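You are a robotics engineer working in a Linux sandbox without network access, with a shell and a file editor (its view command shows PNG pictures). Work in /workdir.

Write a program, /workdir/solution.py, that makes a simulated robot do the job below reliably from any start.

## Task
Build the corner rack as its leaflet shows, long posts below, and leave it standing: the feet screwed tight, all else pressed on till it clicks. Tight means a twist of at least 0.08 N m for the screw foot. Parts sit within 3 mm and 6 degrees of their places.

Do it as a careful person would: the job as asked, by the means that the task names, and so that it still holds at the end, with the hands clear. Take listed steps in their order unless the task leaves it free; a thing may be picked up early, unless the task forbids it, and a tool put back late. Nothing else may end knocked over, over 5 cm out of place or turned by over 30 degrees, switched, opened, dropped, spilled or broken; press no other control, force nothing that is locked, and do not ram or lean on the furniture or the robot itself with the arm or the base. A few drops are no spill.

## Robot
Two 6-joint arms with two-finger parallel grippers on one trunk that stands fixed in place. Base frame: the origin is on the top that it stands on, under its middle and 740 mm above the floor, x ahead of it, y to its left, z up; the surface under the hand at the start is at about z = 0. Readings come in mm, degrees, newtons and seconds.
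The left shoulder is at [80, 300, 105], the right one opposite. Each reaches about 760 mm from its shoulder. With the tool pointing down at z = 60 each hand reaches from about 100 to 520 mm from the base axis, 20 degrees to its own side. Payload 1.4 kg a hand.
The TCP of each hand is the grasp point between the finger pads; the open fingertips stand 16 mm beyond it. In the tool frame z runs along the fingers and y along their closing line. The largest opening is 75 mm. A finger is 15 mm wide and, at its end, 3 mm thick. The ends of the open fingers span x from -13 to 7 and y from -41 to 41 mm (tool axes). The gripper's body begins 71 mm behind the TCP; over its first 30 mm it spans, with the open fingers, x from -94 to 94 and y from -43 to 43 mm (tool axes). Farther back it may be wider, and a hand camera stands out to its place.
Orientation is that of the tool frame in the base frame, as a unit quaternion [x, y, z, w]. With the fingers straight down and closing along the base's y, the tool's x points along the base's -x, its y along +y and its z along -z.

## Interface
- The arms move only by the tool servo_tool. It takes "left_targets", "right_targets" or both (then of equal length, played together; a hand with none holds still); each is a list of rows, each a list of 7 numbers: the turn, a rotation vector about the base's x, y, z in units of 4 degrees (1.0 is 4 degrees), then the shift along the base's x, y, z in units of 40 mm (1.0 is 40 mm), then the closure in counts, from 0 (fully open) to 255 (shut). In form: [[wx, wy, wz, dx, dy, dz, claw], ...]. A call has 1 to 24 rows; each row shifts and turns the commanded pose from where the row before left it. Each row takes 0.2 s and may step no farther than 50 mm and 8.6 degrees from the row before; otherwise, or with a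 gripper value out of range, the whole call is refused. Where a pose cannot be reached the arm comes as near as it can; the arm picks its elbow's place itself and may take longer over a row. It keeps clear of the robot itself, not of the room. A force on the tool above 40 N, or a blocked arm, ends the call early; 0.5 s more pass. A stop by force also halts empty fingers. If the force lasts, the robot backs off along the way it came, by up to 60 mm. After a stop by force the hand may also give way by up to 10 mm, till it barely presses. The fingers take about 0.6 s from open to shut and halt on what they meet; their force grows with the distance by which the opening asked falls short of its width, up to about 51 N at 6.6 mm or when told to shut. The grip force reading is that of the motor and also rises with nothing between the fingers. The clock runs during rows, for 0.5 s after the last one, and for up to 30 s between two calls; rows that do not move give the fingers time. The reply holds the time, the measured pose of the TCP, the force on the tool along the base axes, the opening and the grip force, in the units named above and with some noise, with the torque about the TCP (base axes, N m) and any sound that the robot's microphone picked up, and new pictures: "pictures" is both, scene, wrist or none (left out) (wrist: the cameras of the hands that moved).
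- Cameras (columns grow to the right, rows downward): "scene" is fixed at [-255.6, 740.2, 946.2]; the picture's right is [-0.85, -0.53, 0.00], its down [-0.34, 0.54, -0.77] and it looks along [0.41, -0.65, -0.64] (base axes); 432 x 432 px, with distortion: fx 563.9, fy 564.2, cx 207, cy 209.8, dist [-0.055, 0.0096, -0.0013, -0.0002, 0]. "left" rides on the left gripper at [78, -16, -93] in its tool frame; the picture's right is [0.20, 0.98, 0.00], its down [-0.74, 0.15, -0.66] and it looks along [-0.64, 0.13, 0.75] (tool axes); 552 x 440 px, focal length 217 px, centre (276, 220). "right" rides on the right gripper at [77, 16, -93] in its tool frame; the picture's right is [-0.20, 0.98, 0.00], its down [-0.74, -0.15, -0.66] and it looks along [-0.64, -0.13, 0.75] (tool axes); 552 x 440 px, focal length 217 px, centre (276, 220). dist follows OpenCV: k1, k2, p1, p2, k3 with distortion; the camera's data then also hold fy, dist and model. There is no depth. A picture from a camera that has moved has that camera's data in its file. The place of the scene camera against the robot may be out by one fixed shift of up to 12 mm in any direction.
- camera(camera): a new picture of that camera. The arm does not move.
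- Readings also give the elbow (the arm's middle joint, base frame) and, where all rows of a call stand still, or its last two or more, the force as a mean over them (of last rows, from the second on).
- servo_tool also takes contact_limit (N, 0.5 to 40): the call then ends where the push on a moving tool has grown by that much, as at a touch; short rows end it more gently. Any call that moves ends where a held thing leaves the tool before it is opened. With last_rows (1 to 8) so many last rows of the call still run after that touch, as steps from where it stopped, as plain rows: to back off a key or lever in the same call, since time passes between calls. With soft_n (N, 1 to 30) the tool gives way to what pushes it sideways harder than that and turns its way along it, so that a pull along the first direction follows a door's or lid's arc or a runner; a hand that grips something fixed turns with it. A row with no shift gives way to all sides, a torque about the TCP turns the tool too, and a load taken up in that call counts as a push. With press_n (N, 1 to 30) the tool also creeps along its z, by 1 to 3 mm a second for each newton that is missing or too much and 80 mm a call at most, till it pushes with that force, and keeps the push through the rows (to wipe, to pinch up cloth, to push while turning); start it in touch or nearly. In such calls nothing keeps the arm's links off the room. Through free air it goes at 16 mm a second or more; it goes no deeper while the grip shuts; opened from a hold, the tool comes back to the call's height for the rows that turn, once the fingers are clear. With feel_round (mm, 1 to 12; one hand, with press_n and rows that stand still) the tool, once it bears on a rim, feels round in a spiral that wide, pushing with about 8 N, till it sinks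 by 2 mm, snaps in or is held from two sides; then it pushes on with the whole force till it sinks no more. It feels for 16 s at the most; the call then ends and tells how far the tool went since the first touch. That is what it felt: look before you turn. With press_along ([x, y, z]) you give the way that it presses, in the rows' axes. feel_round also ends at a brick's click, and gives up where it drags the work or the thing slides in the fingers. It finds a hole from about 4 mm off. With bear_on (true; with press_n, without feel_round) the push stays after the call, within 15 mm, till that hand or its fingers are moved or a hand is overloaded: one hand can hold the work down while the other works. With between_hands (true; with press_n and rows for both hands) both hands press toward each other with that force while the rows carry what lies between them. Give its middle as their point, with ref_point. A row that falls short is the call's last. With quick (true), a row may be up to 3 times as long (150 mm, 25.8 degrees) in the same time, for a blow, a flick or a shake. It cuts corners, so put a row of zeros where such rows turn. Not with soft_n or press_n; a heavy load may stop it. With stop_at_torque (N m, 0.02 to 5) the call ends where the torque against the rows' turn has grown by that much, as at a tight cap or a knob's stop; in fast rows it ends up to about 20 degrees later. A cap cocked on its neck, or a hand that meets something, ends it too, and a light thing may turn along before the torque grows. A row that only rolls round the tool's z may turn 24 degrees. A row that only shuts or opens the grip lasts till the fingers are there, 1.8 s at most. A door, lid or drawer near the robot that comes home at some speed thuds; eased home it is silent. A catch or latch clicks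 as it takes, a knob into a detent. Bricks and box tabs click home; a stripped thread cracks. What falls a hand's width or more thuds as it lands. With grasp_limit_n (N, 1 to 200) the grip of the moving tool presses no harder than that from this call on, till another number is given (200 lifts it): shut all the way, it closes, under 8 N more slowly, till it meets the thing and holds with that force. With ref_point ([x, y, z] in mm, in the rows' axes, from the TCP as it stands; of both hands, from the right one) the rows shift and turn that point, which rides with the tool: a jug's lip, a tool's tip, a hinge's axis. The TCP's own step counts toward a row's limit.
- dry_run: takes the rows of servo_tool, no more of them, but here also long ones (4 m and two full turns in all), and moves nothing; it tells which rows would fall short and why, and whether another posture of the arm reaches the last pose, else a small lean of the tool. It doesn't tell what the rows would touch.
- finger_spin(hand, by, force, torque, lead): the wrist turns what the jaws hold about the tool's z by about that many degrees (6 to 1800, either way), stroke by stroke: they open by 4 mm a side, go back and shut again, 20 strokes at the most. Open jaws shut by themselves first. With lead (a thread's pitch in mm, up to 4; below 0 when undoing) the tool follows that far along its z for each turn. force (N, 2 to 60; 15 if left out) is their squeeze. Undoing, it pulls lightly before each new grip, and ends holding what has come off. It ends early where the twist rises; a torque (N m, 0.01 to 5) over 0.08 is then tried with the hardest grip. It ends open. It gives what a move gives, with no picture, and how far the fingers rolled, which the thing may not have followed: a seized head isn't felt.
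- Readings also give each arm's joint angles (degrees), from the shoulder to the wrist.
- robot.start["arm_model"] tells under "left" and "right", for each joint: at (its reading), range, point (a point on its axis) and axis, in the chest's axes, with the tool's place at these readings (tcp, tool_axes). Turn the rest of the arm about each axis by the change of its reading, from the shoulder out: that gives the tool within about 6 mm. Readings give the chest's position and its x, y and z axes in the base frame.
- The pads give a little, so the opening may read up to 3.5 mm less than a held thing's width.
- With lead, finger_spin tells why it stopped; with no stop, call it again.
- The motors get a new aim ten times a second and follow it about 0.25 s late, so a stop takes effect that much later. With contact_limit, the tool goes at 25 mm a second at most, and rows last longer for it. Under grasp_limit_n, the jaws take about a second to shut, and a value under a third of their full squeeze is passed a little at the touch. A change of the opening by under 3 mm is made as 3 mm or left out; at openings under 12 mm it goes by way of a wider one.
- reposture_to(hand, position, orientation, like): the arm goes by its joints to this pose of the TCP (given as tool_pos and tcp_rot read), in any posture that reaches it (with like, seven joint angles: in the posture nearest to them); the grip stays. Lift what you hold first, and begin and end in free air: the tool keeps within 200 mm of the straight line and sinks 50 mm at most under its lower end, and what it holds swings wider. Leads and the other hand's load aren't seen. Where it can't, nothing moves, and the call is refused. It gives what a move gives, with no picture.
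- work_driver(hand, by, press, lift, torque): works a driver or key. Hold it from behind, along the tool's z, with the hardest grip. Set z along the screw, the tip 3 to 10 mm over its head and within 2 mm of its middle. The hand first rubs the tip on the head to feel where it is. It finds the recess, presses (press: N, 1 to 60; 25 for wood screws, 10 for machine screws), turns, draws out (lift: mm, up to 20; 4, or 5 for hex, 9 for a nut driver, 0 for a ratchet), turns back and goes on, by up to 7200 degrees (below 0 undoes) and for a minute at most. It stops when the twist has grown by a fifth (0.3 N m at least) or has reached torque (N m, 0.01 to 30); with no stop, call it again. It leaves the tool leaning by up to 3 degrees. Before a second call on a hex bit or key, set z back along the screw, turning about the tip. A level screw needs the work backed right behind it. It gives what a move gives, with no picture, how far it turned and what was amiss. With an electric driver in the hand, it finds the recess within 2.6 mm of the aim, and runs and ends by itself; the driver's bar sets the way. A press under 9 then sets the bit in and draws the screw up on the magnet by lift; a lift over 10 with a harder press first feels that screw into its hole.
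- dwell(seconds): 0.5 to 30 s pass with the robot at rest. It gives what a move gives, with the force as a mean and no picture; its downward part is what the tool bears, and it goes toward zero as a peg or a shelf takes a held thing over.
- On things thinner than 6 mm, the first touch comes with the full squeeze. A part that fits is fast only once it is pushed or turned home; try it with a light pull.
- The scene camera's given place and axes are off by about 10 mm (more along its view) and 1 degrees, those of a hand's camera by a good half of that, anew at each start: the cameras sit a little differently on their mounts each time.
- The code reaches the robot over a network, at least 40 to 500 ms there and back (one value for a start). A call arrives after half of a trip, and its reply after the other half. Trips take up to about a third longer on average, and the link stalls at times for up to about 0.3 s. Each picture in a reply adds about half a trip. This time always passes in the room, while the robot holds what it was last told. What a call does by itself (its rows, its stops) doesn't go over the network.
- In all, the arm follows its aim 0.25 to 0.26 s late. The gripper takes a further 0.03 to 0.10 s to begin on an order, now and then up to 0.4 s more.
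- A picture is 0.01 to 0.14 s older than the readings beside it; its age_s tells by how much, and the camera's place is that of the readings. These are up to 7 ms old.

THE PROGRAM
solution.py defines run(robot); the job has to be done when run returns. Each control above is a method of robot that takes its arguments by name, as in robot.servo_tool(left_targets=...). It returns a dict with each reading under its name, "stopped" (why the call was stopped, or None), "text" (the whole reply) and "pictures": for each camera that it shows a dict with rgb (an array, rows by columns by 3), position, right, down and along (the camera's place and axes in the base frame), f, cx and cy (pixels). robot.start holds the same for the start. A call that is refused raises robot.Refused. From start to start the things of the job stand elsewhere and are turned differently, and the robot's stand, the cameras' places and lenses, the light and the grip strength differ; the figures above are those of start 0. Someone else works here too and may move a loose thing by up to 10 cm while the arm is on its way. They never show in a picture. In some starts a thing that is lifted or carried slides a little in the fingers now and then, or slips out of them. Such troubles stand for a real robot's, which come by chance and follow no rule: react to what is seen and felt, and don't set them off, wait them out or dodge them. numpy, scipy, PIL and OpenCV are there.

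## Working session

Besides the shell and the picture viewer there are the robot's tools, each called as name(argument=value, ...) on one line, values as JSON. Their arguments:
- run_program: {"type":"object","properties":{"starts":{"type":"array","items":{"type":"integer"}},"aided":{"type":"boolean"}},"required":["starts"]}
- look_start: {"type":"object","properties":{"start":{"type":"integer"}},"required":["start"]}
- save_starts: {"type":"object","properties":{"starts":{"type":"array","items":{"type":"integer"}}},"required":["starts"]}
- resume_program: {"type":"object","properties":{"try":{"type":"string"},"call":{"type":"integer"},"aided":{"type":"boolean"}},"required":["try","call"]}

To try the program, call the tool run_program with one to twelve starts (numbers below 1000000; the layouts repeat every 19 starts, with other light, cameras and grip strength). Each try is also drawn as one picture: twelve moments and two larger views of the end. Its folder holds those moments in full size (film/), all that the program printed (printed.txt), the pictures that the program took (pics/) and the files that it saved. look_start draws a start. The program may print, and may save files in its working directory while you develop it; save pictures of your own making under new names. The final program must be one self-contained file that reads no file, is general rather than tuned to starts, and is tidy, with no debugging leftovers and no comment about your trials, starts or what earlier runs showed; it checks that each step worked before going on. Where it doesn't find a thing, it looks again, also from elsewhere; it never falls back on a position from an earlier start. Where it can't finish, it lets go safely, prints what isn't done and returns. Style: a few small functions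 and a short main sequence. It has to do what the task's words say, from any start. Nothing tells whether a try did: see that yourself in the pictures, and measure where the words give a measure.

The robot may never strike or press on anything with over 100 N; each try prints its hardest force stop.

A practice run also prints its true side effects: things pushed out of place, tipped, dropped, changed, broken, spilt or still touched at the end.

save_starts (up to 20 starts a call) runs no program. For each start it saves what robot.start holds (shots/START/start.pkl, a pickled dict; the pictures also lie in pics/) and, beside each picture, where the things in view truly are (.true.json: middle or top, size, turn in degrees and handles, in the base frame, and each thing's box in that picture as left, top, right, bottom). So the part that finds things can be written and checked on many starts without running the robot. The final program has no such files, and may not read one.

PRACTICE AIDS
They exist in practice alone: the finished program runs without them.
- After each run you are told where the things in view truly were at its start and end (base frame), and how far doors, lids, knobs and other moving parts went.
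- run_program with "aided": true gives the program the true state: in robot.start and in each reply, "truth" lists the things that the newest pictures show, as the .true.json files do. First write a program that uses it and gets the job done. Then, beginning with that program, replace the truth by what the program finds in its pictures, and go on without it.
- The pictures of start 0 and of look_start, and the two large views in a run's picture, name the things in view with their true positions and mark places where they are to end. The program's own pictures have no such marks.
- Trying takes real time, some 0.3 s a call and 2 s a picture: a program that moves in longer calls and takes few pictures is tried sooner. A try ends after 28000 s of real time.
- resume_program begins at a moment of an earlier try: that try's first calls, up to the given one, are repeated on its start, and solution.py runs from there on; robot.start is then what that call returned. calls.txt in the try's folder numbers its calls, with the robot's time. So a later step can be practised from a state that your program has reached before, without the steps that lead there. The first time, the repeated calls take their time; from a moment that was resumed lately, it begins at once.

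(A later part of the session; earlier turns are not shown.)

```bash
cd /workdir; cat src/g_plan.py src/h_skills.py src/h_stock.py
```

```text
# ---------------------------------------------------------------- planning

MARGIN, BACK = 16.0, 36.0  # the clearance kept on the way, and the length of a straight approach
SPARE, RISE = 14.0, 26.0  # how much wider than a part the fingers open, and how far it is lifted straight up
SHUT, TIP = 4.0, (-1, 0, 17)  # the opening of fingers that press on something, and where they press
SPINS = turn(2, np.arange(0, 360, 15))


class Scene:
    """The parts of the job and the fixed things around them."""

    def __init__(self, arms):
        self.arms, self.parts, self.fixtures = arms, [], []

    def add(self, name, shape, T, carrier=None):
        self.parts.append(Part(name, shape, T))
        self.parts[-1].hand_to(carrier)
        return self.parts[-1]

    def named(self, name):
        return [part for part in self.parts if part.name == name]

    def loose(self, name):
        return [part for part in self.named(name) if not part.fitted]

    def things(self, *left_out):
        """Shapes and poses of the parts, without those that ride on the given parts or arms."""
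        return [(p.shape, p.pose) for p in self.parts if not p.lost and not any(map(p.rides_on, left_out))]

    def riding(self, carrier, poses):
        """Shapes and poses of what rides on a part or an arm, were that at the given poses."""
        return [(p.shape, poses @ inv(carrier.pose) @ p.pose) for p in self.parts if p.rides_on(carrier)]

    def besides(self, part):
        return [(p.shape, p.pose) for p in self.parts if not p.lost and p is not part]

    def obstacles(self, arm, *left_out):
        other = arm.other
        return self.things(arm, *left_out) + self.fixtures + [TABLE] + other.body(other.reading, other.opening)

    def blockers(self, arm, *left_out):
        """What may hide things from an arm's camera."""
        other = arm.other
        return self.things(*left_out) + other.body(other.reading, other.opening)

    @contextlib.contextmanager
    def imagined(self):
        """Lets the parts be moved about in thought, and puts them back."""
        saved = [dict(vars(part)) for part in self.parts]
        try:
            yield
        finally:
            for part, state in zip(self.parts, saved):
                vars(part).update(state)

    def room_for(self, part, poses):
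        """The clearance of a part from all else on the table, at each of some poses."""
        return clearances(self.riding(part, poses), self.things(part) + self.fixtures).min(0)

    def free(self, arm, readings):
        """The clearance of an arm and its load at each of some readings."""
        moving = arm.body(readings, arm.opening)[1:] + self.riding(arm, arm.model.true_pose(readings))
        return clearances(moving, self.obstacles(arm)).min(0)


def clearances(moving, obstacles):
    """For each obstacle and each pose of the moving shapes, the distance between them, up to FAR."""
    result = np.full((len(obstacles), *moving[0][1].shape[:-2]), FAR)
    for shape, poses in moving:
        centres, points = spot(poses, shape.middle), None
        for row, (obstacle, T) in zip(result, obstacles):
            back = inv(T)
            near = obstacle.distance(place(back, centres), -np.inf) < shape.reach + FAR
            if near.any():
                points = place(poses, shape.skin) if points is None else points
                row[near] = np.minimum(row[near], (obstacle.distance(place(back, points[near])) - shape.pads).min(-1))
    return result


def route(scene, arm, goal):
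    """Postures to pass through, the goal included, that keep the arm and its load clear of everything."""
    ends = np.array([arm.aim, goal])
    end_points, end_free = arm.model.true_pose(ends)[:, :3, 3], scene.free(arm, ends)

    def passable(a, b):
        line = joint_line(a, b, 10)
        away = norm(arm.model.true_pose(line)[:, None, :3, 3] - end_points)
        needed = np.minimum((end_free - 2 + 0.15 * away).min(1), MARGIN)
        return all((scene.free(arm, line[k::3]) >= needed[k::3]).all() for k in range(min(3, len(line))))

    def length(a, b):
        return norm((a - b) * [1, 1, 0.8, 0.5, 0.5, 0.3])

    if passable(*ends):
        return [goal]
    for spread in (1.0, 2.0, 3.0):
        vias = ends[0] + np.clip(RANDOM.uniform(-0.4, 1.4, (150, 1)), 0, 1) * (goal - ends[0])
        vias += spread * (RANDOM.normal(size=(150, 6)) * [6, 8, 8, 10, 8, 10] + [0, -10, 0, -3, 0, 0])
        vias = vias[arm.model.room(vias) > 3]
        vias = vias[scene.free(arm, vias) > MARGIN]
        firsts, lasts = [], []
        for via in vias[np.argsort(length(vias, ends[0]) + length(vias, goal))][:40]:
            first, last = passable(ends[0], via), passable(via, goal)
            if first and last:
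                return [via, goal]
            firsts, lasts = firsts + [via] * first, lasts + [via] * last
        for a, b in sorted(itertools.product(firsts, lasts), key=lambda pair: length(*pair))[:15]:
            if passable(a, b):
                return [a, b, goal]
    raise Trouble(f"the {arm.name} arm finds no free way")


# Ways to hold a part: tool poses in its frame, the costs of their style, and the width between the pads.
Grips = collections.namedtuple("Grips", "tools styles width")


@functools.cache
def grips_for(shape):
    if shape in (TRAY, TOP_TRAY):
        holds = [(side_wall(s, 7.75, 15, [along])[0], 45 * s, abs(along - 75) / 60) for s in (1, -1) for along in (50, 75, 95)]
        holds += [(arc(SIDE + 8.2, 15, [a])[0], a + 90, abs(a) / 40) for a in ((-12, 0, 12) if shape is TOP_TRAY else (-24, -12, 0, 12, 24))]
        ways = [(tool_at(p, along + flip, tilt) @ shift(z=-8), cost + abs(tilt) / 80)
                for p, along, cost in holds for flip in (0, 180) for tilt in (-25, -12, 0, 12, 24, 36)]
        width = 2.5
    elif shape is RAIL:
        x, bend = RAIL_SOCKETS[0, 0], norm(RAIL_SOCKETS[0])
        ways = [(shift(-x) @ turn(2, a) @ shift(bend, 0, 44.2) @ turn(1, side) @ tool_at((0, 0, 0), 90 + flip, tilt) @ shift(z=-14),
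                 abs(a) / 25 + abs(side) / 90 + abs(tilt) / 60)
                for a in (-12, 0, 12) for side in range(-105, 106, 15) for flip in (0, 180) for tilt in (-15, 0, 15, 30, 42)]
        width = 6.4
    else:
        height, depths, width = {FOOT: (22, [12], 27.2), FINIAL: (18, [11], 21.0)}.get(shape, (2 * shape.half[2] - 14, [4, 12], 14.0))
        ways = [(tool_at((0, 0, height), 0, tilt) @ shift(z=-depth), abs(tilt) / 70 + depth / 40)
                for tilt in (-100, -90, -80, -70, -60, -52, -25, -12, 0, 10, 20, 28, 36, 44, 64, 72, 80, 90, 100) for depth in depths]
    return Grips(*map(np.array, zip(*ways)), width)


def equals(shape):
    """The turns that leave a part as it is."""
    if shape in (LONG_POST, SHORT_POST):
        return np.vstack([SPINS, SPINS @ shift(z=2 * shape.half[2]) @ turn(0, 180)])
    return SPINS if shape in (FOOT, FINIAL) else np.eye(4)[None]


def station_costs(arm, tools, opening, obstacles):
    """How awkward it is to bring the hand to each pose along its fingers and to rise from it; inf if impossible."""
    costs, first = np.zeros(len(tools)), None
    for share, before, after in ((1, 0, 0), (0.3, 0, BACK / 2), (0.3, 0, BACK), (0.3, RISE, 0)):
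        possible = np.flatnonzero(np.isfinite(costs))
        readings = arm.model.reading_for(shift(z=before) @ tools[possible] @ shift(z=-after))
        first = readings if first is None else first
        room = np.where(np.abs(readings - first[possible]).max(-1) < 40, arm.model.room(readings), 0)
        costs[possible] += np.where(room > 2.5, 2 * share / np.maximum(room, 1), np.inf)
        if (room > 2.5).any():
            clear = clearances(arm.body(readings[room > 2.5], opening)[1:], obstacles)
            costs[possible[room > 2.5]] += share * np.where(clear > 0.2, 6 / (np.abs(clear) + 2) - 6 / (FAR + 2), np.inf).sum(0)
    return costs


def grip_costs(arm, grips, poses, obstacles, wanted=True):
    """The costs of gripping or letting go a part at each of some poses (rows) in each wanted way (columns)."""
    wanted = np.broadcast_to(wanted, len(grips.tools))
    costs, tools = np.full((len(poses), len(wanted)), np.inf), poses[:, None] @ grips.tools[wanted]
    costs[:, wanted] = station_costs(arm, tools.reshape(-1, 4, 4), grips.width + SPARE, obstacles).reshape(tools.shape[:2])
    return costs


class Errand:
    """Bringing a part to a goal with one arm, past the obstacles as they stand now."""

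    def __init__(self, scene, arm, part, goal, grips=None):
        self.arm, self.part, self.goal, self.grips = arm, part, goal, grips or grips_for(part.shape)
        self.obstacles, self.ways = scene.obstacles(arm, part), equals(part.shape)
        self.put_costs = grip_costs(arm, self.grips, goal @ self.ways, self.obstacles).min(0) + self.grips.styles
        self.cost, self.grasp = self.plan(part.pose)

    def plan(self, T):
        """The cost and the best grasp, if the part lay at T."""
        costs = grip_costs(self.arm, self.grips, T @ self.ways, self.obstacles, np.isfinite(self.put_costs)) + self.put_costs
        way, grip = np.unravel_index(costs.argmin(), costs.shape)
        return costs.min(), self.ways[way] @ self.grips.tools[grip]


def errand_for(scene, parts, goal, grips=None):
    """The cheapest way to bring one of some parts to a goal, by an arm that is near it."""
    errands = [Errand(scene, arm, part, goal, grips) for part in parts for arm in scene.arms
               if norm(part.middle - arm.base) < norm(part.middle - arm.other.base) + 120]
    return min(errands, key=lambda errand: (errand.cost, norm(errand.part.middle - errand.arm.base)))


def touches(arm, points, tilts):
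    """Tool poses that set the nearly shut fingertips on any of some points, from various sides."""
    k, toward, tilt, roll = grid(range(len(points)), [-25, 0, 25], tilts, [-90, -45, 0, 45, 90])
    tools = tool_at((0, 0, 0), heading(points[k] - arm.base) + toward, tilt, roll)
    tips = place(tools, box((-8, 6), (-3 - SHUT / 2, 3 + SHUT / 2), [17]))
    return shift(*(points[k] - np.c_[tips.mean(1)[:, :2], tips[..., 2].min(1)]).T) @ tools


def choose_views(scene, arm, points, count, left_out=(), apart_from=()):
    """Readings from which an arm's camera sees the points well, each from another direction."""
    centre, number = points.mean(0), 600
    toward = heading(centre - arm.base) + RANDOM.uniform(-45, 45, number)
    tools = tool_at((0, 0, 0), toward, RANDOM.uniform(-10, 55, number), RANDOM.uniform(-110, 110, number))
    distance = RANDOM.uniform(170, 250, (number, 1)) + norm(points - centre).max() / 2
    tools[:, :3, 3] = centre - (tools @ arm.model.mount @ shift(*(distance * unit(np.array([0, -0.55, 1]))).T))[:, :3, 3]
    readings = arm.model.reading_for(tools)
    readings = readings[arm.model.room(readings) > 5][:120]
    views = [View(arm, q) for q in readings[scene.free(arm, readings) > FAR - 1][:50]] if len(readings) else []
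    if not views:
        return []
    blockers, rays = scene.blockers(arm, *left_out), np.array([v.camera[:3, 3] - centre for v in views])
    worth = np.array([v.sees(points, blockers).mean() for v in views]) * unit(rays)[:, 2].clip(0.3, 0.7) ** 0.5 / norm(rays)
    chosen, taken = [], [unit(p - centre) for p in apart_from]
    for _ in range(count):
        novelty = np.min([norm(np.cross(unit(rays), ray)) for ray in taken], axis=0) if taken else 1
        best = np.argmax(worth * (novelty + 0.1))
        chosen, taken = chosen + [views[best].reading], taken + [unit(rays[best])]
    return chosen


# ---------------------------------------------------------------- looking, picking and putting

RESTING, IN_HAND = [1.5, 1.5, 4, 4, 4, 0.5], [1, 6, 1, 3, 0.5, 3]
PEG = 12.0  # how deep every part sits in its socket


class Missing(Trouble):
    """A part is not where it was last seen."""

    def __init__(self, part):
        super().__init__(f"the {part.name} is not where it was")
        self.part = part


def travel(scene, arm, goal):
    """Takes an arm along a free way to the given readings."""
    arm.follow(route(scene, arm, goal))


def park(scene, arm):
    goal = polar(arm, *PARKED)
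    if norm(goal - arm.aim) > 3:
        travel(scene, arm, goal)


def refit(scene, part, shots, doubt, spans=(6, 4, 3, 2, 1.5, 1.5), axes=np.eye(4)):
    """A part's fit near its known pose."""
    bodies = [pair for arm in {s.arm.other for s in shots} for pair in arm.body(arm.reading, arm.opening)]
    return Fit(part.shape, part.pose, shots, doubt, scene.besides(part) + bodies, spans, axes)


def measure(scene, part, shots, doubt=RESTING, axes=np.eye(4)):
    """Corrects a part's pose from new pictures."""
    fit = refit(scene, part, shots, doubt, axes=axes)
    print(f"   measure {part.name} q{fit.quality:.2f} h{fit.hits}", gap(fit.pose, part.pose, part.shape.middle))  # DEV
    if fit.quality < 0.4:
        raise Missing(part)
    part.shift_to(fit.pose)


def measure_together(scene, arm, part, tray, shots):
    """Corrects the poses of a held part and of the tray that it goes to. The other hand's camera may be a little out."""
    things, doubts = (part, tray), np.r_[IN_HAND, 1, 1, 4, 4, 4, 2, 1, 1, 1, 2.5, 2.5, 2.5]
    fits = [(k, shot, refit(scene, thing, [shot], ANY_WAY)) for k, thing in enumerate(things) for shot in shots]
    print("   together", part.name, [(k, s.arm.name[0], round(f.quality, 2), f.hits) for k, s, f in fits])  # DEV
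    fits = [(k, shot, fit) for k, shot, fit in fits if fit.quality > 0.4 and fit.hits > 20]
    fits = [entry for entry in fits if entry[1].arm is arm or sum(entry[1] is shot for _, shot, _ in fits) == 2]
    for k, thing in enumerate(things):
        if not any(k == seen for seen, _, _ in fits):
            raise Missing(thing)
    axes, guesses = np.kron(np.eye(2), arm.pose[:3, :3]), [thing.pose for thing in things]
    pinch = spot(inv(part.pose), arm.pose[:3, 3])

    def unpack(x):
        held, base, slip = (x * doubts).reshape(3, 6)
        return [nudge(guesses[0], axes @ held, pinch), nudge(guesses[1], base, TRAY.middle)], nudge(np.eye(4), slip, arm.pose[:3, 3])

    def misses(x):
        poses, slip = unpack(x)
        return np.concatenate([x] + [fit.weights @ gap(fit.pose, poses[k] if shot.arm is arm else slip @ poses[k], things[k].shape.middle)
                                     for k, shot, fit in fits])

    solution = least_squares(misses, np.zeros(18), loss="soft_l1", f_scale=2.5)
    print("      ", solution.x * doubts, round(solution.cost, 1))  # DEV
    for thing, T in zip(things, unpack(solution.x)[0]):
        thing.shift_to(T)


def pick(scene, arm, part, grasp, width):
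    """Grips a part in a given way, without lifting it."""
    arm.open_to(width + SPARE)
    travel(scene, arm, arm.model.reading_for(part.pose @ grasp @ shift(z=-BACK)))
    measure(scene, part, [arm.look()], RESTING if part.carrier is not arm.other else ANY_WAY)
    tool = part.pose @ grasp
    arm.settle(tool @ shift(z=-BACK / 2), 2)
    arm.settle(tool, 0.9, (0, 0, 12))
    arm.grip()
    print(f"   gripped {part.name} at {arm.opening}", gap(tool, arm.pose))  # DEV
    if not width - 3.5 < arm.opening < width + 2.5:
        release(arm)
        raise Missing(part)
    part.carrier, part.offset, part.fitted = arm, inv(grasp), False


def fetch(scene, errand):
    """Picks up the part of an errand and lifts it."""
    pick(scene, errand.arm, errand.part, errand.grasp, errand.grips.width)
    errand.arm.settle(shift(z=RISE) @ errand.arm.pose, 4)


def release(arm):
    """Opens the fingers and backs the hand off along them."""
    tool = arm.pose
    arm.open_to(arm.opening + SPARE)
    arm.glide(tool @ shift(z=-BACK))


def carry(scene, arm, part, goal):
    """Takes a held part to a little above a goal. Returns the goal, turned as the arm reaches it best."""
    goals = goal @ equals(part.shape)
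    costs = station_costs(arm, goals @ inv(part.offset), arm.opening + SPARE, scene.obstacles(arm))
    if not np.isfinite(costs.min()):
        raise Trouble(f"the {part.name} cannot be put in its place as it is held")
    hover = shift(z=RISE) @ goals[costs.argmin()] @ inv(part.offset)
    travel(scene, arm, arm.model.reading_for(hover))
    return goals[costs.argmin()]


def set_down(scene, arm, part, goal):
    """Sets a held part down on the table."""
    goal = carry(scene, arm, part, goal)
    measure(scene, part, [arm.look()], IN_HAND, arm.pose)
    tool = goal @ inv(part.offset)
    arm.settle(shift(z=4) @ tool, 1.2, spot(part.offset, part.shape.middle))
    arm.follow([arm.leaning(tool, -2 * UP)], 3, 2)
    part.carrier, part.offset = None, goal
    release(arm)


def relocate(scene, part, spots, awkwardness, grips=None):
    """Moves a part to the best of some poses on the table; `awkwardness` tells what the next step would cost there."""
    options = []
    for T in spots[scene.room_for(part, spots) > 20][:250]:
        cost = awkwardness(T)
        if np.isfinite(cost):
            errand = errand_for(scene, [part], T, grips)
            options += [(cost + errand.cost, errand)] * bool(np.isfinite(errand.cost))
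        if len(options) == 5:
            break
    if not options:
        raise Trouble(f"there is no better place for the {part.name}")
    errand = min(options, key=lambda option: option[0])[1]
    print("   relocate", part.name, errand.arm.name, errand.goal[:3, 3], [round(c, 1) for c, _ in options])  # DEV
    fetch(scene, errand)
    set_down(scene, errand.arm, part, errand.goal)
    park(scene, errand.arm)


def lower(arm, part, seat, point):
    """Brings a point of a held part down on the line to its seat, till it is at the socket's mouth."""
    for height, within in ((PEG + 5, 1.5), (PEG + 2.5, 0.6)):
        arm.settle(shift(z=height) @ seat @ inv(part.offset), within, spot(part.offset, point))
    arm.glide(shift(z=PEG - 0.5) @ seat @ inv(part.offset), 2)


# ---------------------------------------------------------------- keeping track of the parts

def look_over(scene, shots, near):
    """New pictures of the spots of the table that too few pictures show, those near a given point first."""
    spots = np.stack(grid(np.arange(130, 600, 20), np.arange(-570, 250, 20), [10.0]), 1)
    spots[scene.named("block")[0].shape.distance(place(inv(scene.named("block")[0].pose), spots)) < 0, 2] += BLOCK_TOP
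    spots = spots[np.min([shape.distance(place(inv(T), spots)) for shape, T in scene.things() + scene.fixtures], 0) > 6]
    counts = sum(s.sees(spots, scene.things()) & (norm(spots - s.camera[:3, 3]) < 380) for s in shots)
    poor, added = spots[counts < 4], []
    for _ in range(3):
        if len(poor) == 0:
            break
        patches = norm(poor[:, None] - poor) < 75
        patch = patches[np.argmax(patches.sum(1) / (100 + norm(poor - near)) ** 2)]
        arm = min(scene.arms, key=lambda a: norm(poor[patch].mean(0) - a.base))
        for reading in choose_views(scene, arm, poor[patch], 3):
            travel(scene, arm, reading)
            added.append(arm.look())
        park(scene, arm)
        poor = poor[~patch]
    return added


def seek(scene, shots):
    """Finds the lost small parts by their colour, looking again from elsewhere as long as one is missing."""
    for _ in range(4):
        for tint in (BRASS, BLACK):
            lost = sorted((p for p in scene.parts if p.lost and p.shape.tint is tint), key=lambda p: p.shape is RAIL)
            if lost:
                top = 120 if any("post" in p.name for p in lost) else 62
                cloud = Cloud(shots, tint, (110, -590, 1), (610, 260, top), scene.things() + scene.fixtures[:3])
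            for part in lost * 2:
                fit = part.lost and find_loose(part.shape, cloud, scene.things())
                if fit:
                    part.carrier, part.offset, part.lost = None, rested(part.shape, fit.pose), False
                    cloud.remove(part.shape, part.pose)
        lost = [p for p in scene.parts if p.lost]
        if not lost:
            return
        shots = shots + look_over(scene, shots, lost[0].middle)
    raise Trouble(f"the {lost[0].name} is nowhere to be seen")


def first_stock(link):
    """Surveys the table, calibrates the arms and finds all parts."""
    for arm in link.arms:
        arm.follow([polar(arm, *RAISED)])
    left, right = shots = [survey(arm) for arm in link.arms]
    sightings = [Sighting(name, shot, fit) for shot in left + right for name, fit in trays_in(shot).items()]
    trays = calibrate(link.arms, sightings, [fingertip_pixels(own) for own in shots])
    if len(trays) < 3:
        raise Trouble("not all three trays are to be seen")
    for shot in left + right:
        shot.locate()
    scene = Scene(link.arms)
    scene.fixtures = find_fixtures(left + right, trays)
    for name, T in trays.items():
        scene.add(f"{name} tray", TOP_TRAY if name == "white" else TRAY, T)
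    block = scene.add("block", BLOCK, find_block(right).pose)
    for name, shape, z in (("foot", FOOT, 9), ("short post", SHORT_POST, 5), ("long post", LONG_POST, 5)):
        for y in BLOCK_COLUMNS:
            scene.add(name, shape, block.pose @ shift(BLOCK_ROWS[name], y, z), block)
    for name, shape in [("guard rail", RAIL)] + [("finial", FINIAL)] * 3:
        scene.add(name, shape, block.pose).lost = True
    seek(scene, left + right)
    return scene
```

```bash
cd /workdir; cat src/i_feet.py src/j_flip.py src/k_rack.py; cat dev.py off.py t.py; cat st.py
```

```text
# ---------------------------------------------------------------- screwing the feet in

FOOT_GRIP, FOOT_PUSH, HOLD_DOWN = 13, 3.0, 10.0  # newtons; the light grip slips on a tight foot before its thread can strip
FREE_TURNS, MOST_TURNS, TIGHT = 2000, 3400, 0.14  # degrees; N m on top of the twist of a running foot
HOLD_POINTS = np.array([[30, 0, 0], [55, 0, 0], [55, 30, 0], [55, -30, 0], [78, 0, 0], [78, 28, 0], [78, -28, 0], [78, 55, 0], [78, -55, 0]])
TOOL_OVER_TRAY, ROLLS = 22.0, np.arange(-105, 106, 15)


def socket_tool(arm, tray, socket, height, roll):
    """The tool upright over a socket of the tray that lies upside down."""
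    point = spot(tray, [*socket, -height])
    return tool_at(point, heading(point - arm.base), 0, roll)


def plan_screwing(scene, arm, tray, T, socket):
    """Cost, rolls of a stroke and the other hand's pose for screwing a foot into the tray if it lay at T."""
    obstacles = scene.things(tray, arm) + scene.riding(tray, T) + scene.fixtures + [TABLE]
    tools = socket_tool(arm, T, socket, TOOL_OVER_TRAY, ROLLS)
    free = np.isfinite(station_costs(arm, tools, 42, obstacles))
    points = HOLD_POINTS[norm(HOLD_POINTS[:, :2] - socket) > 60]
    holds = touches(arm.other, place(T, points), [20, 30, 40, 48])
    costs = station_costs(arm.other, shift(z=6) @ holds, SHUT, obstacles)
    costs += np.abs(arm.other.strain(holds, HOLD_DOWN * UP, TIP)).max(-1) / 10
    holds, costs = holds[np.isfinite(costs)], costs[np.isfinite(costs)]
    best = np.inf, None, None
    if free.any() and len(holds):
        holder, apart = arm.other.body(arm.other.model.reading_for(holds), SHUT)[2:], np.zeros((len(ROLLS), len(holds)))
        for k in np.flatnonzero(free):
            readings = arm.model.reading_for(np.array([tools[k], shift(z=BACK) @ tools[k]]))
            apart[k] = clearances(holder, [pair for q in readings for pair in arm.body(q, 42)[2:]]).min(0)
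        for first, last in itertools.combinations(range(len(ROLLS)), 2):
            least = apart[first:last + 1].min(0)
            total = np.where(least > 10, costs + 25 / (np.abs(least) + 1) + 30 / (last - first), np.inf)
            if last - first > 3 and total.min() < best[0]:
                best = total.min(), ROLLS[first:last + 1], holds[total.argmin()]
    return best


def hold_down(scene, arm, tool):
    """Presses the fingertips on a flat thing."""
    arm.open_to(SHUT)
    travel(scene, arm, arm.model.reading_for(shift(z=RISE) @ tool))
    arm.settle(shift(z=3) @ tool, 1.5)
    arm.follow([arm.leaning(tool, -HOLD_DOWN * UP, TIP)], 8)


def twist(arm, tools):
    """Turns the gripped foot through these poses, bearing on it. Returns the twist that the wrist feels then."""
    arm.follow(arm.leaning(tools, -FOOT_PUSH * UP), quick=True)
    return arm.read("ft_torque")[2]


def screw_tight(scene, arm, tray, socket, rolls):
    """Turns the gripped foot in, stroke by stroke; near the thread's end in short steps, till the twist rises."""
    height, running = arm.pose[2, 3] - tray.pose[2, 3], []
    for turned in range(0, MOST_TURNS, np.ptp(rolls)):
        tools = socket_tool(arm, tray.pose, socket, height, rolls)
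        brisk = np.clip((FREE_TURNS - turned) // 15, 0, len(rolls) - 1)
        if brisk:
            running.append(twist(arm, tools[1:brisk + 1]))
            print("   twist", turned, running[-1], arm.pose[:3, 3] - tools[0, :3, 3], arm.opening)  # DEV
        for k in range(brisk + 1, len(rolls)):
            felt = twist(arm, tools[k:k + 1])
            print("      ", turned + 15 * k, felt, (arm.aim - arm.reading)[5].round(2), arm.pose[:3, 3] - tools[0, :3, 3]) if felt > 0.12 else 0  # DEV
            if felt > np.median(running) + TIGHT:
                return
        height = TOOL_OVER_TRAY
        back = arm.model.reading_for(socket_tool(arm, tray.pose, socket, height, rolls[::-1]))
        arm.claw = claw_for(42)
        arm.follow([arm.aim, arm.aim, *back], 6, quick=True)
        if len(running) % 3 == 0:
            measure(scene, tray, [arm.look()], FLAT)
        arm.claw = 255
        arm.follow([arm.model.reading_for(socket_tool(arm, tray.pose, socket, height, rolls[0]))], rest=5, grasp_limit_n=FOOT_GRIP)
    raise Trouble("a foot does not come tight")


def foot_grips(scene, tray):
    """Ways to hold the tray by a foot that is screwed in."""
    tools = tool_at((0, 0, 22), 0, np.array([-12, 0, 10, 20])) @ shift(z=-10)
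    tools = np.array([foot.offset @ spin @ tool for foot in scene.named("foot") if foot.fitted for spin in SPINS[::2] for tool in tools])
    return Grips(tools, np.zeros(len(tools)), grips_for(FOOT).width)


def handy_spots(tray, socket):
    """Poses of the upturned tray with a socket near the right arm and the rest toward the left one, handiest first."""
    x, y, toward = grid(np.arange(220, 421, 25), np.arange(-290, -89, 25), np.arange(45, 136, 15))
    spots = shift(x, y, TRAY_HEIGHT) @ turn(2, toward + heading(SOCKETS.mean(0) - socket)) @ turn(0, 180) @ shift(*-socket)
    return spots[np.argsort(np.hypot(x - 290, y + 210) + np.abs(toward - 90))]


def screw_foot(scene, socket):
    """Screws a foot into a socket of the upturned grey tray, which the left hand holds down."""
    (tray,), (holder, arm), seat = scene.named("grey tray"), scene.arms, shift(*socket, PEG) @ turn(0, 180)
    cost, rolls, hold = plan_screwing(scene, arm, tray, tray.pose, socket)
    if cost > 9 and any(foot.fitted for foot in scene.named("foot")):
        relocate(scene, tray, handy_spots(tray, socket), lambda T: plan_screwing(scene, arm, tray, T, socket)[0], foot_grips(scene, tray))
        cost, rolls, hold = plan_screwing(scene, arm, tray, tray.pose, socket)
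    if hold is None:
        raise Trouble("the hands cannot get at a socket of the grey tray")
    upright = grips_for(FOOT)._replace(styles=np.where(lean(grips_for(FOOT).tools) > 179, 0, np.inf))
    errand = errand_for(scene, scene.loose("foot"), tray.pose @ seat, upright)
    foot = errand.part
    fetch(scene, errand)
    hold_down(scene, holder, hold)
    hover = socket_tool(arm, tray.pose, socket, spot(foot.offset, (0, 0, 0))[2] + RISE - PEG, rolls[0])
    travel(scene, arm, arm.model.reading_for(hover))
    measure_together(scene, arm, foot, tray, [arm.look()])
    seat = seat @ turn(2, heading((inv(tray.pose @ seat) @ hover @ foot.offset)[:3, 0]))
    lower(arm, foot, tray.pose @ seat, (0, 0, 0))
    foot.fit(tray, seat)
    screw_tight(scene, arm, tray, socket, rolls)
    arm.follow([arm.reading])
    release(arm)
    holder.follow([holder.model.reading_for(hold)], 15)
    holder.glide(shift(z=RISE) @ hold)
    park(scene, holder)


# ---------------------------------------------------------------- turning the grey tray over

FOOT_HEIGHT = 16.0


def best_ways(arm, grips, T, obstacles, count=40):
    """The cheapest ways to grip or let go a part at a pose, with what each costs there."""
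    costs = grip_costs(arm, grips, T[None], obstacles)[0] + grips.styles
    best = np.argsort(costs)[:min(count, np.isfinite(costs).sum())]
    return Grips(grips.tools[best], costs[best], grips.width)


def plan_handover(scene, tray, site):
    """A pose in the air, on edge, at which the right hand can give the tray by a foot and the left take it by its wall."""
    (left, right), count = scene.arms, 150
    obstacles = scene.things(tray) + scene.fixtures + [TABLE]
    gives, takes = best_ways(right, foot_grips(scene, tray), tray.pose, obstacles, 60), best_ways(left, grips_for(TRAY), site, obstacles)
    x, y, z, toward, tilt, spin = RANDOM.uniform([230, -70, 150, 55, 60, 0], [380, 70, 240, 125, 110, 360], (count, 6)).T
    poses = shift(x, y, z) @ turn(2, toward) @ turn(1, tilt) @ turn(2, spin) @ shift(*-TRAY.middle)
    poses = poses[scene.room_for(tray, poses) > FAR - 1]
    levers = (spot(poses, TRAY.middle)[:, None] - (poses[:, None] @ gives.tools)[..., :3, 3])
    unscrewing = np.abs((np.cross(levers, UP) * poses[:, None, :3, 2]).sum(-1))
    giving = grip_costs(right, gives, poses, obstacles) + gives.styles + unscrewing / 15 + (levers[..., 2] > 0) * 9
    taking = grip_costs(left, takes, poses, obstacles) + takes.styles
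    costs = giving[:, :, None] + taking[:, None, :]
    for index in np.argsort(costs, axis=None)[:min(400, np.isfinite(costs).sum())]:
        k, give, take = np.unravel_index(index, costs.shape)
        giver = right.body(right.model.reading_for(poses[k] @ gives.tools[give]), gives.width + SPARE)
        taker = left.body(left.model.reading_for(poses[k] @ takes.tools[take] @ shift(z=[0, -BACK])), takes.width + SPARE)
        if clearances(taker, giver).min() > FAR - 1:
            print("   handover", costs.min(), costs[k, give, take], spot(poses[k], TRAY.middle), poses[k][:3, 2], unscrewing[k, give])  # DEV
            return poses[k], gives.tools[give], takes.tools[take]
    raise Trouble("the hands find no way to turn the grey tray over")


def turn_over(scene, site):
    """Passes the grey tray from hand to hand and stands it on its feet."""
    (tray,), (left, right) = scene.named("grey tray"), scene.arms
    in_air, give, take = plan_handover(scene, tray, site)
    pick(scene, right, tray, give, grips_for(FOOT).width)
    right.settle(shift(z=RISE) @ right.pose, 4)
    travel(scene, right, right.model.reading_for(in_air @ give))
    measure(scene, tray, [right.look()], IN_HAND, right.pose)
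    right.settle(in_air @ inv(tray.offset), 3)
    pick(scene, left, tray, take, grips_for(TRAY).width)
    release(right)
    park(scene, right)
    set_down(scene, left, tray, site)
    park(scene, left)


# ---------------------------------------------------------------- building upward

def in_sockets(name, tray):
    return [(name, tray, shift(*socket, TRAY_HEIGHT - PEG)) for socket in SOCKETS]


def on_posts(name, tray, post):
    return [(name, tray, shift(z=TRAY_HEIGHT + 2 * post.half[2] - 2 * PEG))]


# The leaflet's steps after the feet: the part, the tray that it goes on and its seat there.
STEPS = [*in_sockets("long post", "grey tray"), *on_posts("pink tray", "grey tray", LONG_POST),
         *in_sockets("short post", "pink tray"), *on_posts("white tray", "pink tray", SHORT_POST),
         *in_sockets("finial", "white tray"), ("guard rail", "white tray", shift(RAIL_SOCKETS[0, 0], 0, TRAY_HEIGHT - PEG))]


def foresee(scene, site, step):
    """The errand for a step, were the rack built up to it at a site."""
    with scene.imagined():
        scene.named("grey tray")[0].pose = site
        for name, tray, seat in STEPS[:step]:
            scene.loose(name)[0].fit(scene.named(tray)[0], seat)
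        name, tray, seat = STEPS[step]
        return errand_for(scene, scene.loose(name)[:1], scene.named(tray)[0].pose @ seat)


def lying(shape):
    """How a part lies on the table, with its middle over the origin."""
    T = turn(1, {TRAY: 0, TOP_TRAY: 0, RAIL: 72}.get(shape, 90)) @ shift(*-shape.middle)
    return shift(z=-place(T, np.vstack(shape.pieces))[:, 2].min()) @ T


def detour_cost(errand):
    """The cost of an errand if its part is first laid down somewhere handy."""
    from_above = lean(lying(errand.part.shape) @ errand.ways[:, None] @ errand.grips.tools).max(0) > 158
    return errand.put_costs[from_above].min() + (30 if errand.part.middle[2] > 20 else 8)


def choose_site(scene):
    """Where the rack is best built: clear of the other things, and so that the hands can bring all of them."""
    tray, = scene.named("grey tray")
    x, y, yaw = grid(np.arange(260, 421, 20), np.arange(-140, 21, 20), np.arange(0, 360, 15))
    sites = shift(x, y, FOOT_HEIGHT) @ turn(2, yaw) @ shift(-SOCKETS[:, 0].mean())
    outlines, crowding = place(sites, TRAY.skin[::9])[..., :2], np.hypot(x - 330, y + 50) / 100
    for part in scene.parts:
        if not part.rides_on(tray):
            apart = cKDTree(place(part.pose, part.shape.skin)[:, :2]).query(outlines)[0].min(1)
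            crowding += np.where(apart < 22, 4 if part.shape in (FINIAL, RAIL) else np.inf, 0) + 60 / np.maximum(apart, 22)
    best, least = None, np.inf
    for _ in range(80):
        k = crowding.argmin()
        cost = crowding[k]
        log = []  # DEV
        for step in (11, 7, 3, 10, 9, 8):
            if cost + 2 * (step > 8) < least:
                errand = foresee(scene, sites[k], step)
                cost += min(errand.cost, detour_cost(errand)) if step not in (8, 9, 10) else detour_cost(errand) / 4
                log.append(round(float(errand.cost), 1))  # DEV
            else:
                cost = np.inf
        if cost < least:
            best, least = sites[k], cost
            chosen = x[k], y[k], yaw[k], round(crowding[k], 1), round(cost, 1), log  # DEV
        crowding[np.hypot(x - x[k], y - y[k]) + 3 * np.abs(yaw - yaw[k]) < 45] = np.inf
    if best is None:
        raise Trouble("there is no room to build the rack")
    print("   site", *chosen)  # DEV
    return best


def lay_ready(scene, errand, keep_free=()):
    """Lays the part of an errand down so that the errand becomes easy, if it is not."""
    part, count = errand.part, 1500

    def awkwardness(T):
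        in_the_way = keep_free and clearances([(part.shape, T[None])], keep_free).min() < 15
        return np.inf if in_the_way else errand.plan(T)[0]

    if awkwardness(part.pose) < min(detour_cost(errand), 99):
        return
    x, y, yaw = RANDOM.uniform([130, -520, 0], [540, 260, 360], (count, 3)).T
    spots = shift(x, y) @ turn(2, yaw) @ lying(part.shape)
    reach = np.abs(norm(spots[:, :3, 3] - errand.arm.base) - 280)
    relocate(scene, part, spots[np.argsort(reach + norm(spots[:, :3, 3] - part.middle) / 5)], awkwardness)


def clear_site(scene, site):
    """Lays the rail and the finials out so that they can be fetched once the rack stands."""
    for step in (11, 8, 9, 10):
        lay_ready(scene, foresee(scene, site, step), [(TRAY, shift(z=-FOOT_HEIGHT) @ site)])


# ======== DEV
import pickle as _pk, time as _t, traceback as _tb
np.set_printoptions(precision=1,suppress=True,linewidth=200)
class Rec:
    def __init__(s,robot):
        s._r=robot; s.start=robot.start; s.Refused=robot.Refused; s.log=[dict(robot.start,call='start',kw={})]
    def __getattr__(s,n):
        def f(**kw):
            r=getattr(s._r,n)(**kw); s.log.append(dict(r,call=n,kw=kw))
            odd={k[:70]:str(v)[:70] for k,v in r.items() if not k.startswith(('left_','right_','chest','truth','pictures','text','right joints','left joints','time','stopped in','stops so','taken')) and v is not None}
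            if odd: print('   #',len(s.log)-1,odd)
            return r
        return f
    def save(s): _pk.dump(s.log,open('log.pkl','wb'))
def run(robot):
    robot=Rec(robot); t0=_t.time()
    try: experiment(robot)
    except Exception: print(_tb.format_exc()[-1500:])
    print('calls',len(robot.log),'real %.0f'%(_t.time()-t0)); robot.save()
class X:
    def __init__(s,robot):
        s.robot=robot
        if 'STATE' in globals():
            s.link=Link(robot); s.L,s.R=s.link.arms; s.scene=restore(s.link,STATE)
        else: s.link=Link(robot); s.L,s.R=s.link.arms; s.scene=first_stock(s.link)
    def now(s,*ns):
        r=s.robot.camera(camera='scene'); return [t for t in r.get('truth',[]) if any(n in t['name'] for n in ns)]
    def show(s,tag,a,*ns,zmin=-1):
        print(len(s.robot.log)-1,tag,a.pose[:3,3],'w',a.opening,'F',a.read('ft_force'),a.read('ft_torque'),' '.join('%d,%d,%d/%d/%d'%(*t['centre'],t['yaw'],t['tilt']) for t in s.now(*ns) if t['centre'][2]>zmin) if ns else '')
    def mark(s,tag):
        sc=s.scene; idx=lambda c: None if c is None else c.name if isinstance(c,Arm) else sc.parts.index(c)
        names={id(v):k for k,v in globals().items() if isinstance(v,Shape)}
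        st=dict(arms=[dict(home=a.model.home,mount=a.model.given_mount,errors=a.model.errors,aim=a.aim,claw=a.claw,tone=a.table_tone) for a in s.link.arms],
                parts=[(p.name,names[id(p.shape)],idx(p.carrier),p.offset,p.fitted) for p in sc.parts],fixtures=[f[0].pieces[0] for f in sc.fixtures])
        _pk.dump(st,open(f'state_{tag}.pkl','wb')); print('MARK',tag,'call',len(s.robot.log)-1)
def restore(link,st):
    for a,d in zip(link.arms,st['arms']):
        a.model=Calibration(a.base,d['home'],d['mount'],d['errors']); a.aim,a.claw,a.table_tone=d['aim'],d['claw'],d['tone']
    sc=Scene(link.arms); sc.fixtures=[solid(c) for c in st['fixtures'] if c[:,2].min()>-50]
    for n,sh,c,T,f in st['parts']: sc.parts.append(Part(n,globals()[sh],T)); sc.parts[-1].fitted=f
    for p,(n,sh,c,T,f) in zip(sc.parts,st['parts']): p.carrier=None if c is None else [a for a in link.arms if a.name==c][0] if isinstance(c,str) else sc.parts[c]
    return sc
"""offline helpers: rebuild arms/shots from a logged run"""
import os,pickle,time,numpy as np,cv2
from lib import *
from lg import *
np.set_printoptions(precision=1,suppress=True,linewidth=200)
class FR:
    def __init__(s,L): s.start=L[0]
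def shots_of(L,upto=None,link=None,arms=None):
    if link is None:
        link=Link(FR(L)); arms=link.arms
    out=[]
    for k,r in enumerate(L[:upto]):
        if 'left_tool_pos' in r: link.state=r
        if k:
            for a in arms:
                p=(r.get('pictures') or {}).get(a.name)
                if p is not None:
                    s=Shot(a,p['rgb']); s.k=k; s.truth=r.get('truth'); out.append(s)
    return link,arms,out
def truth_of(L,upto=None):
    T={}
    for r in L[:upto]:
        for t in r.get('truth') or []:
            T.setdefault((t['name'],tuple(t['centre'])),t)
    return list(T.values())
def setup(run,start,n=29):
    L=ld(run,start); link,arms,shots=shots_of(L)
    S=[[s for s in shots if s.arm is a][:len(SURVEY[a.name])] if run>9 else [s for s in shots if s.arm is a] for a in arms]
    for a,ss in zip(arms,S): a.table_tone=table_tone(ss)
    f=f'cache/{run}_{start}.pkl'
    if not os.path.exists(f):
        sightings=[Sighting(n,s,f) for ss in S for s in ss for n,f in trays_in(s).items()]
        trays=calibrate(arms,sightings,[fingertip_pixels(ss) for ss in S])
        pickle.dump(([a.model.errors for a in arms],trays),open(f,'wb'))
    errs,trays=pickle.load(open(f,'rb'))
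    for a,e in zip(arms,errs): a.model=a.model.with_errors(e)
    for s in shots: s.locate()
    return L,arms,S,shots,trays
def draw(shot,items,sc=2,crop=None,flip=True):
    im=cv2.resize(shot.rgb,None,fx=sc,fy=sc,interpolation=cv2.INTER_CUBIC)
    for pts,col in items:
        for p in (np.asarray(pts).reshape(-1,2)+.5)*sc-.5:
            if 0<=p[0]<im.shape[1]-1 and 0<=p[1]<im.shape[0]-1: im[int(round(p[1])),int(round(p[0]))]=col
    if crop is not None:
        c,h=crop; im=np.pad(im,((h*sc,h*sc),(h*sc,h*sc),(0,0))); x,y=(np.clip(c,0,[551,439])*sc).astype(int); im=im[y:y+2*h*sc,x:x+2*h*sc]
    return im[::-1,::-1] if flip else im
SETS=(0,2,4,6,8,11,12,14,16,17)
def true_block(tr):
    f=np.array([t['centre'] for t in tr if 'foot' in t['name']]); yaw=[t['yaw'] for t in tr if 'foot' in t['name']][0]+90
    return shift(*f.mean(0)[:2])@turn(2,yaw)@shift(105)
def offline_scene(st,run=9):
    L,arms,S,shots,trays=setup(run,st); sc=Scene(arms); sc.fixtures=find_fixtures(S[0]+S[1],trays); link=arms[0].link
    link.state=dict(link.state)
    for a in arms: put(a,polar(a,*PARKED))
    return sc,arms,trays,S,L
def put(a,q):
    T=links(a.base,q)[-1]; a.link.state[a.name+'_tool_pos']=T[:3,3]; a.link.state[a.name+'_tcp_rot']=Rotation.from_matrix(T[:3,:3]).as_quat(); a.aim=q
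def from_state(run,start,tag):
    import lib
    L=ld(run,start); link=Link(FR(L)); link.state=dict(link.state)
    st=pickle.load(open(f'runs/{run:03d}_start{start}/state_{tag}.pkl','rb'))
    src=open('dev.py').read(); ns=dict(vars(lib)); exec(src[src.index('def restore'):],ns)
    sc=ns['restore'](link,st)
    for a in link.arms: put(a,a.aim)
    return sc,link.arms,L
def stock(start):
    import lib
    link=Link(FR([pickle.load(open(f'shots/{start}/start.pkl','rb'))])); link.state=dict(link.state)
    st=pickle.load(open(f'cache/stock_{start}.pkl','rb'))
    src=open('dev.py').read(); ns=dict(vars(lib)); exec(src[src.index('def restore'):],ns)
    sc=ns['restore'](link,st)
    for a in link.arms: put(a,polar(a,*PARKED))
    return sc,*link.arms
def stocked(): return sorted(int(f[6:-4]) for f in os.listdir('cache') if f.startswith('stock_'))
from off import *
import sys,lib
def fetch(sc,e): pass
def set_down(sc,arm,part,goal): part.carrier,part.offset=None,goal
lib.fetch=fetch; lib.set_down=set_down; lib.park=lambda *a:None
for st in map(int,sys.argv[1:]):
    sc,L,R=stock(st); tray,=sc.named('grey tray'); print('==',st,'rail z',sc.named('guard rail')[0].middle); t0=time.time()
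    try:
        for socket,foot in zip(sorted(SOCKETS,key=lambda c:norm(spot(tray.pose,[*c,0])-R.base)),sc.named('foot')):
            if plan_screwing(sc,R,tray,tray.pose,socket)[0]>9: relocate(sc,tray,handy_spots(tray,socket),lambda T:plan_screwing(sc,R,tray,T,socket)[0],foot_grips(sc,tray))
            foot.fit(tray,shift(*socket,12)@turn(0,180))
        t1=time.time(); site=choose_site(sc); t2=time.time()
        clear_site(sc,site); plan_handover(sc,tray,site)
        print('   then',[round(float(foresee(sc,site,k).cost),1) for k in range(12)],'%.0f %.0f %.0f s'%(t1-t0,t2-t1,time.time()-t2),flush=True)
    except Trouble as e: print('   FAIL',e)
# usage: st.py runs/NNN_startS tag  -> state.py (embedded state for resume_program)
import sys,base64
open('state.py','w').write("import base64\nSTATE=_pk.loads(base64.b64decode(%r))\n"%base64.b64encode(open(f'{sys.argv[1]}/state_{sys.argv[2]}.pkl','rb').read()))
```

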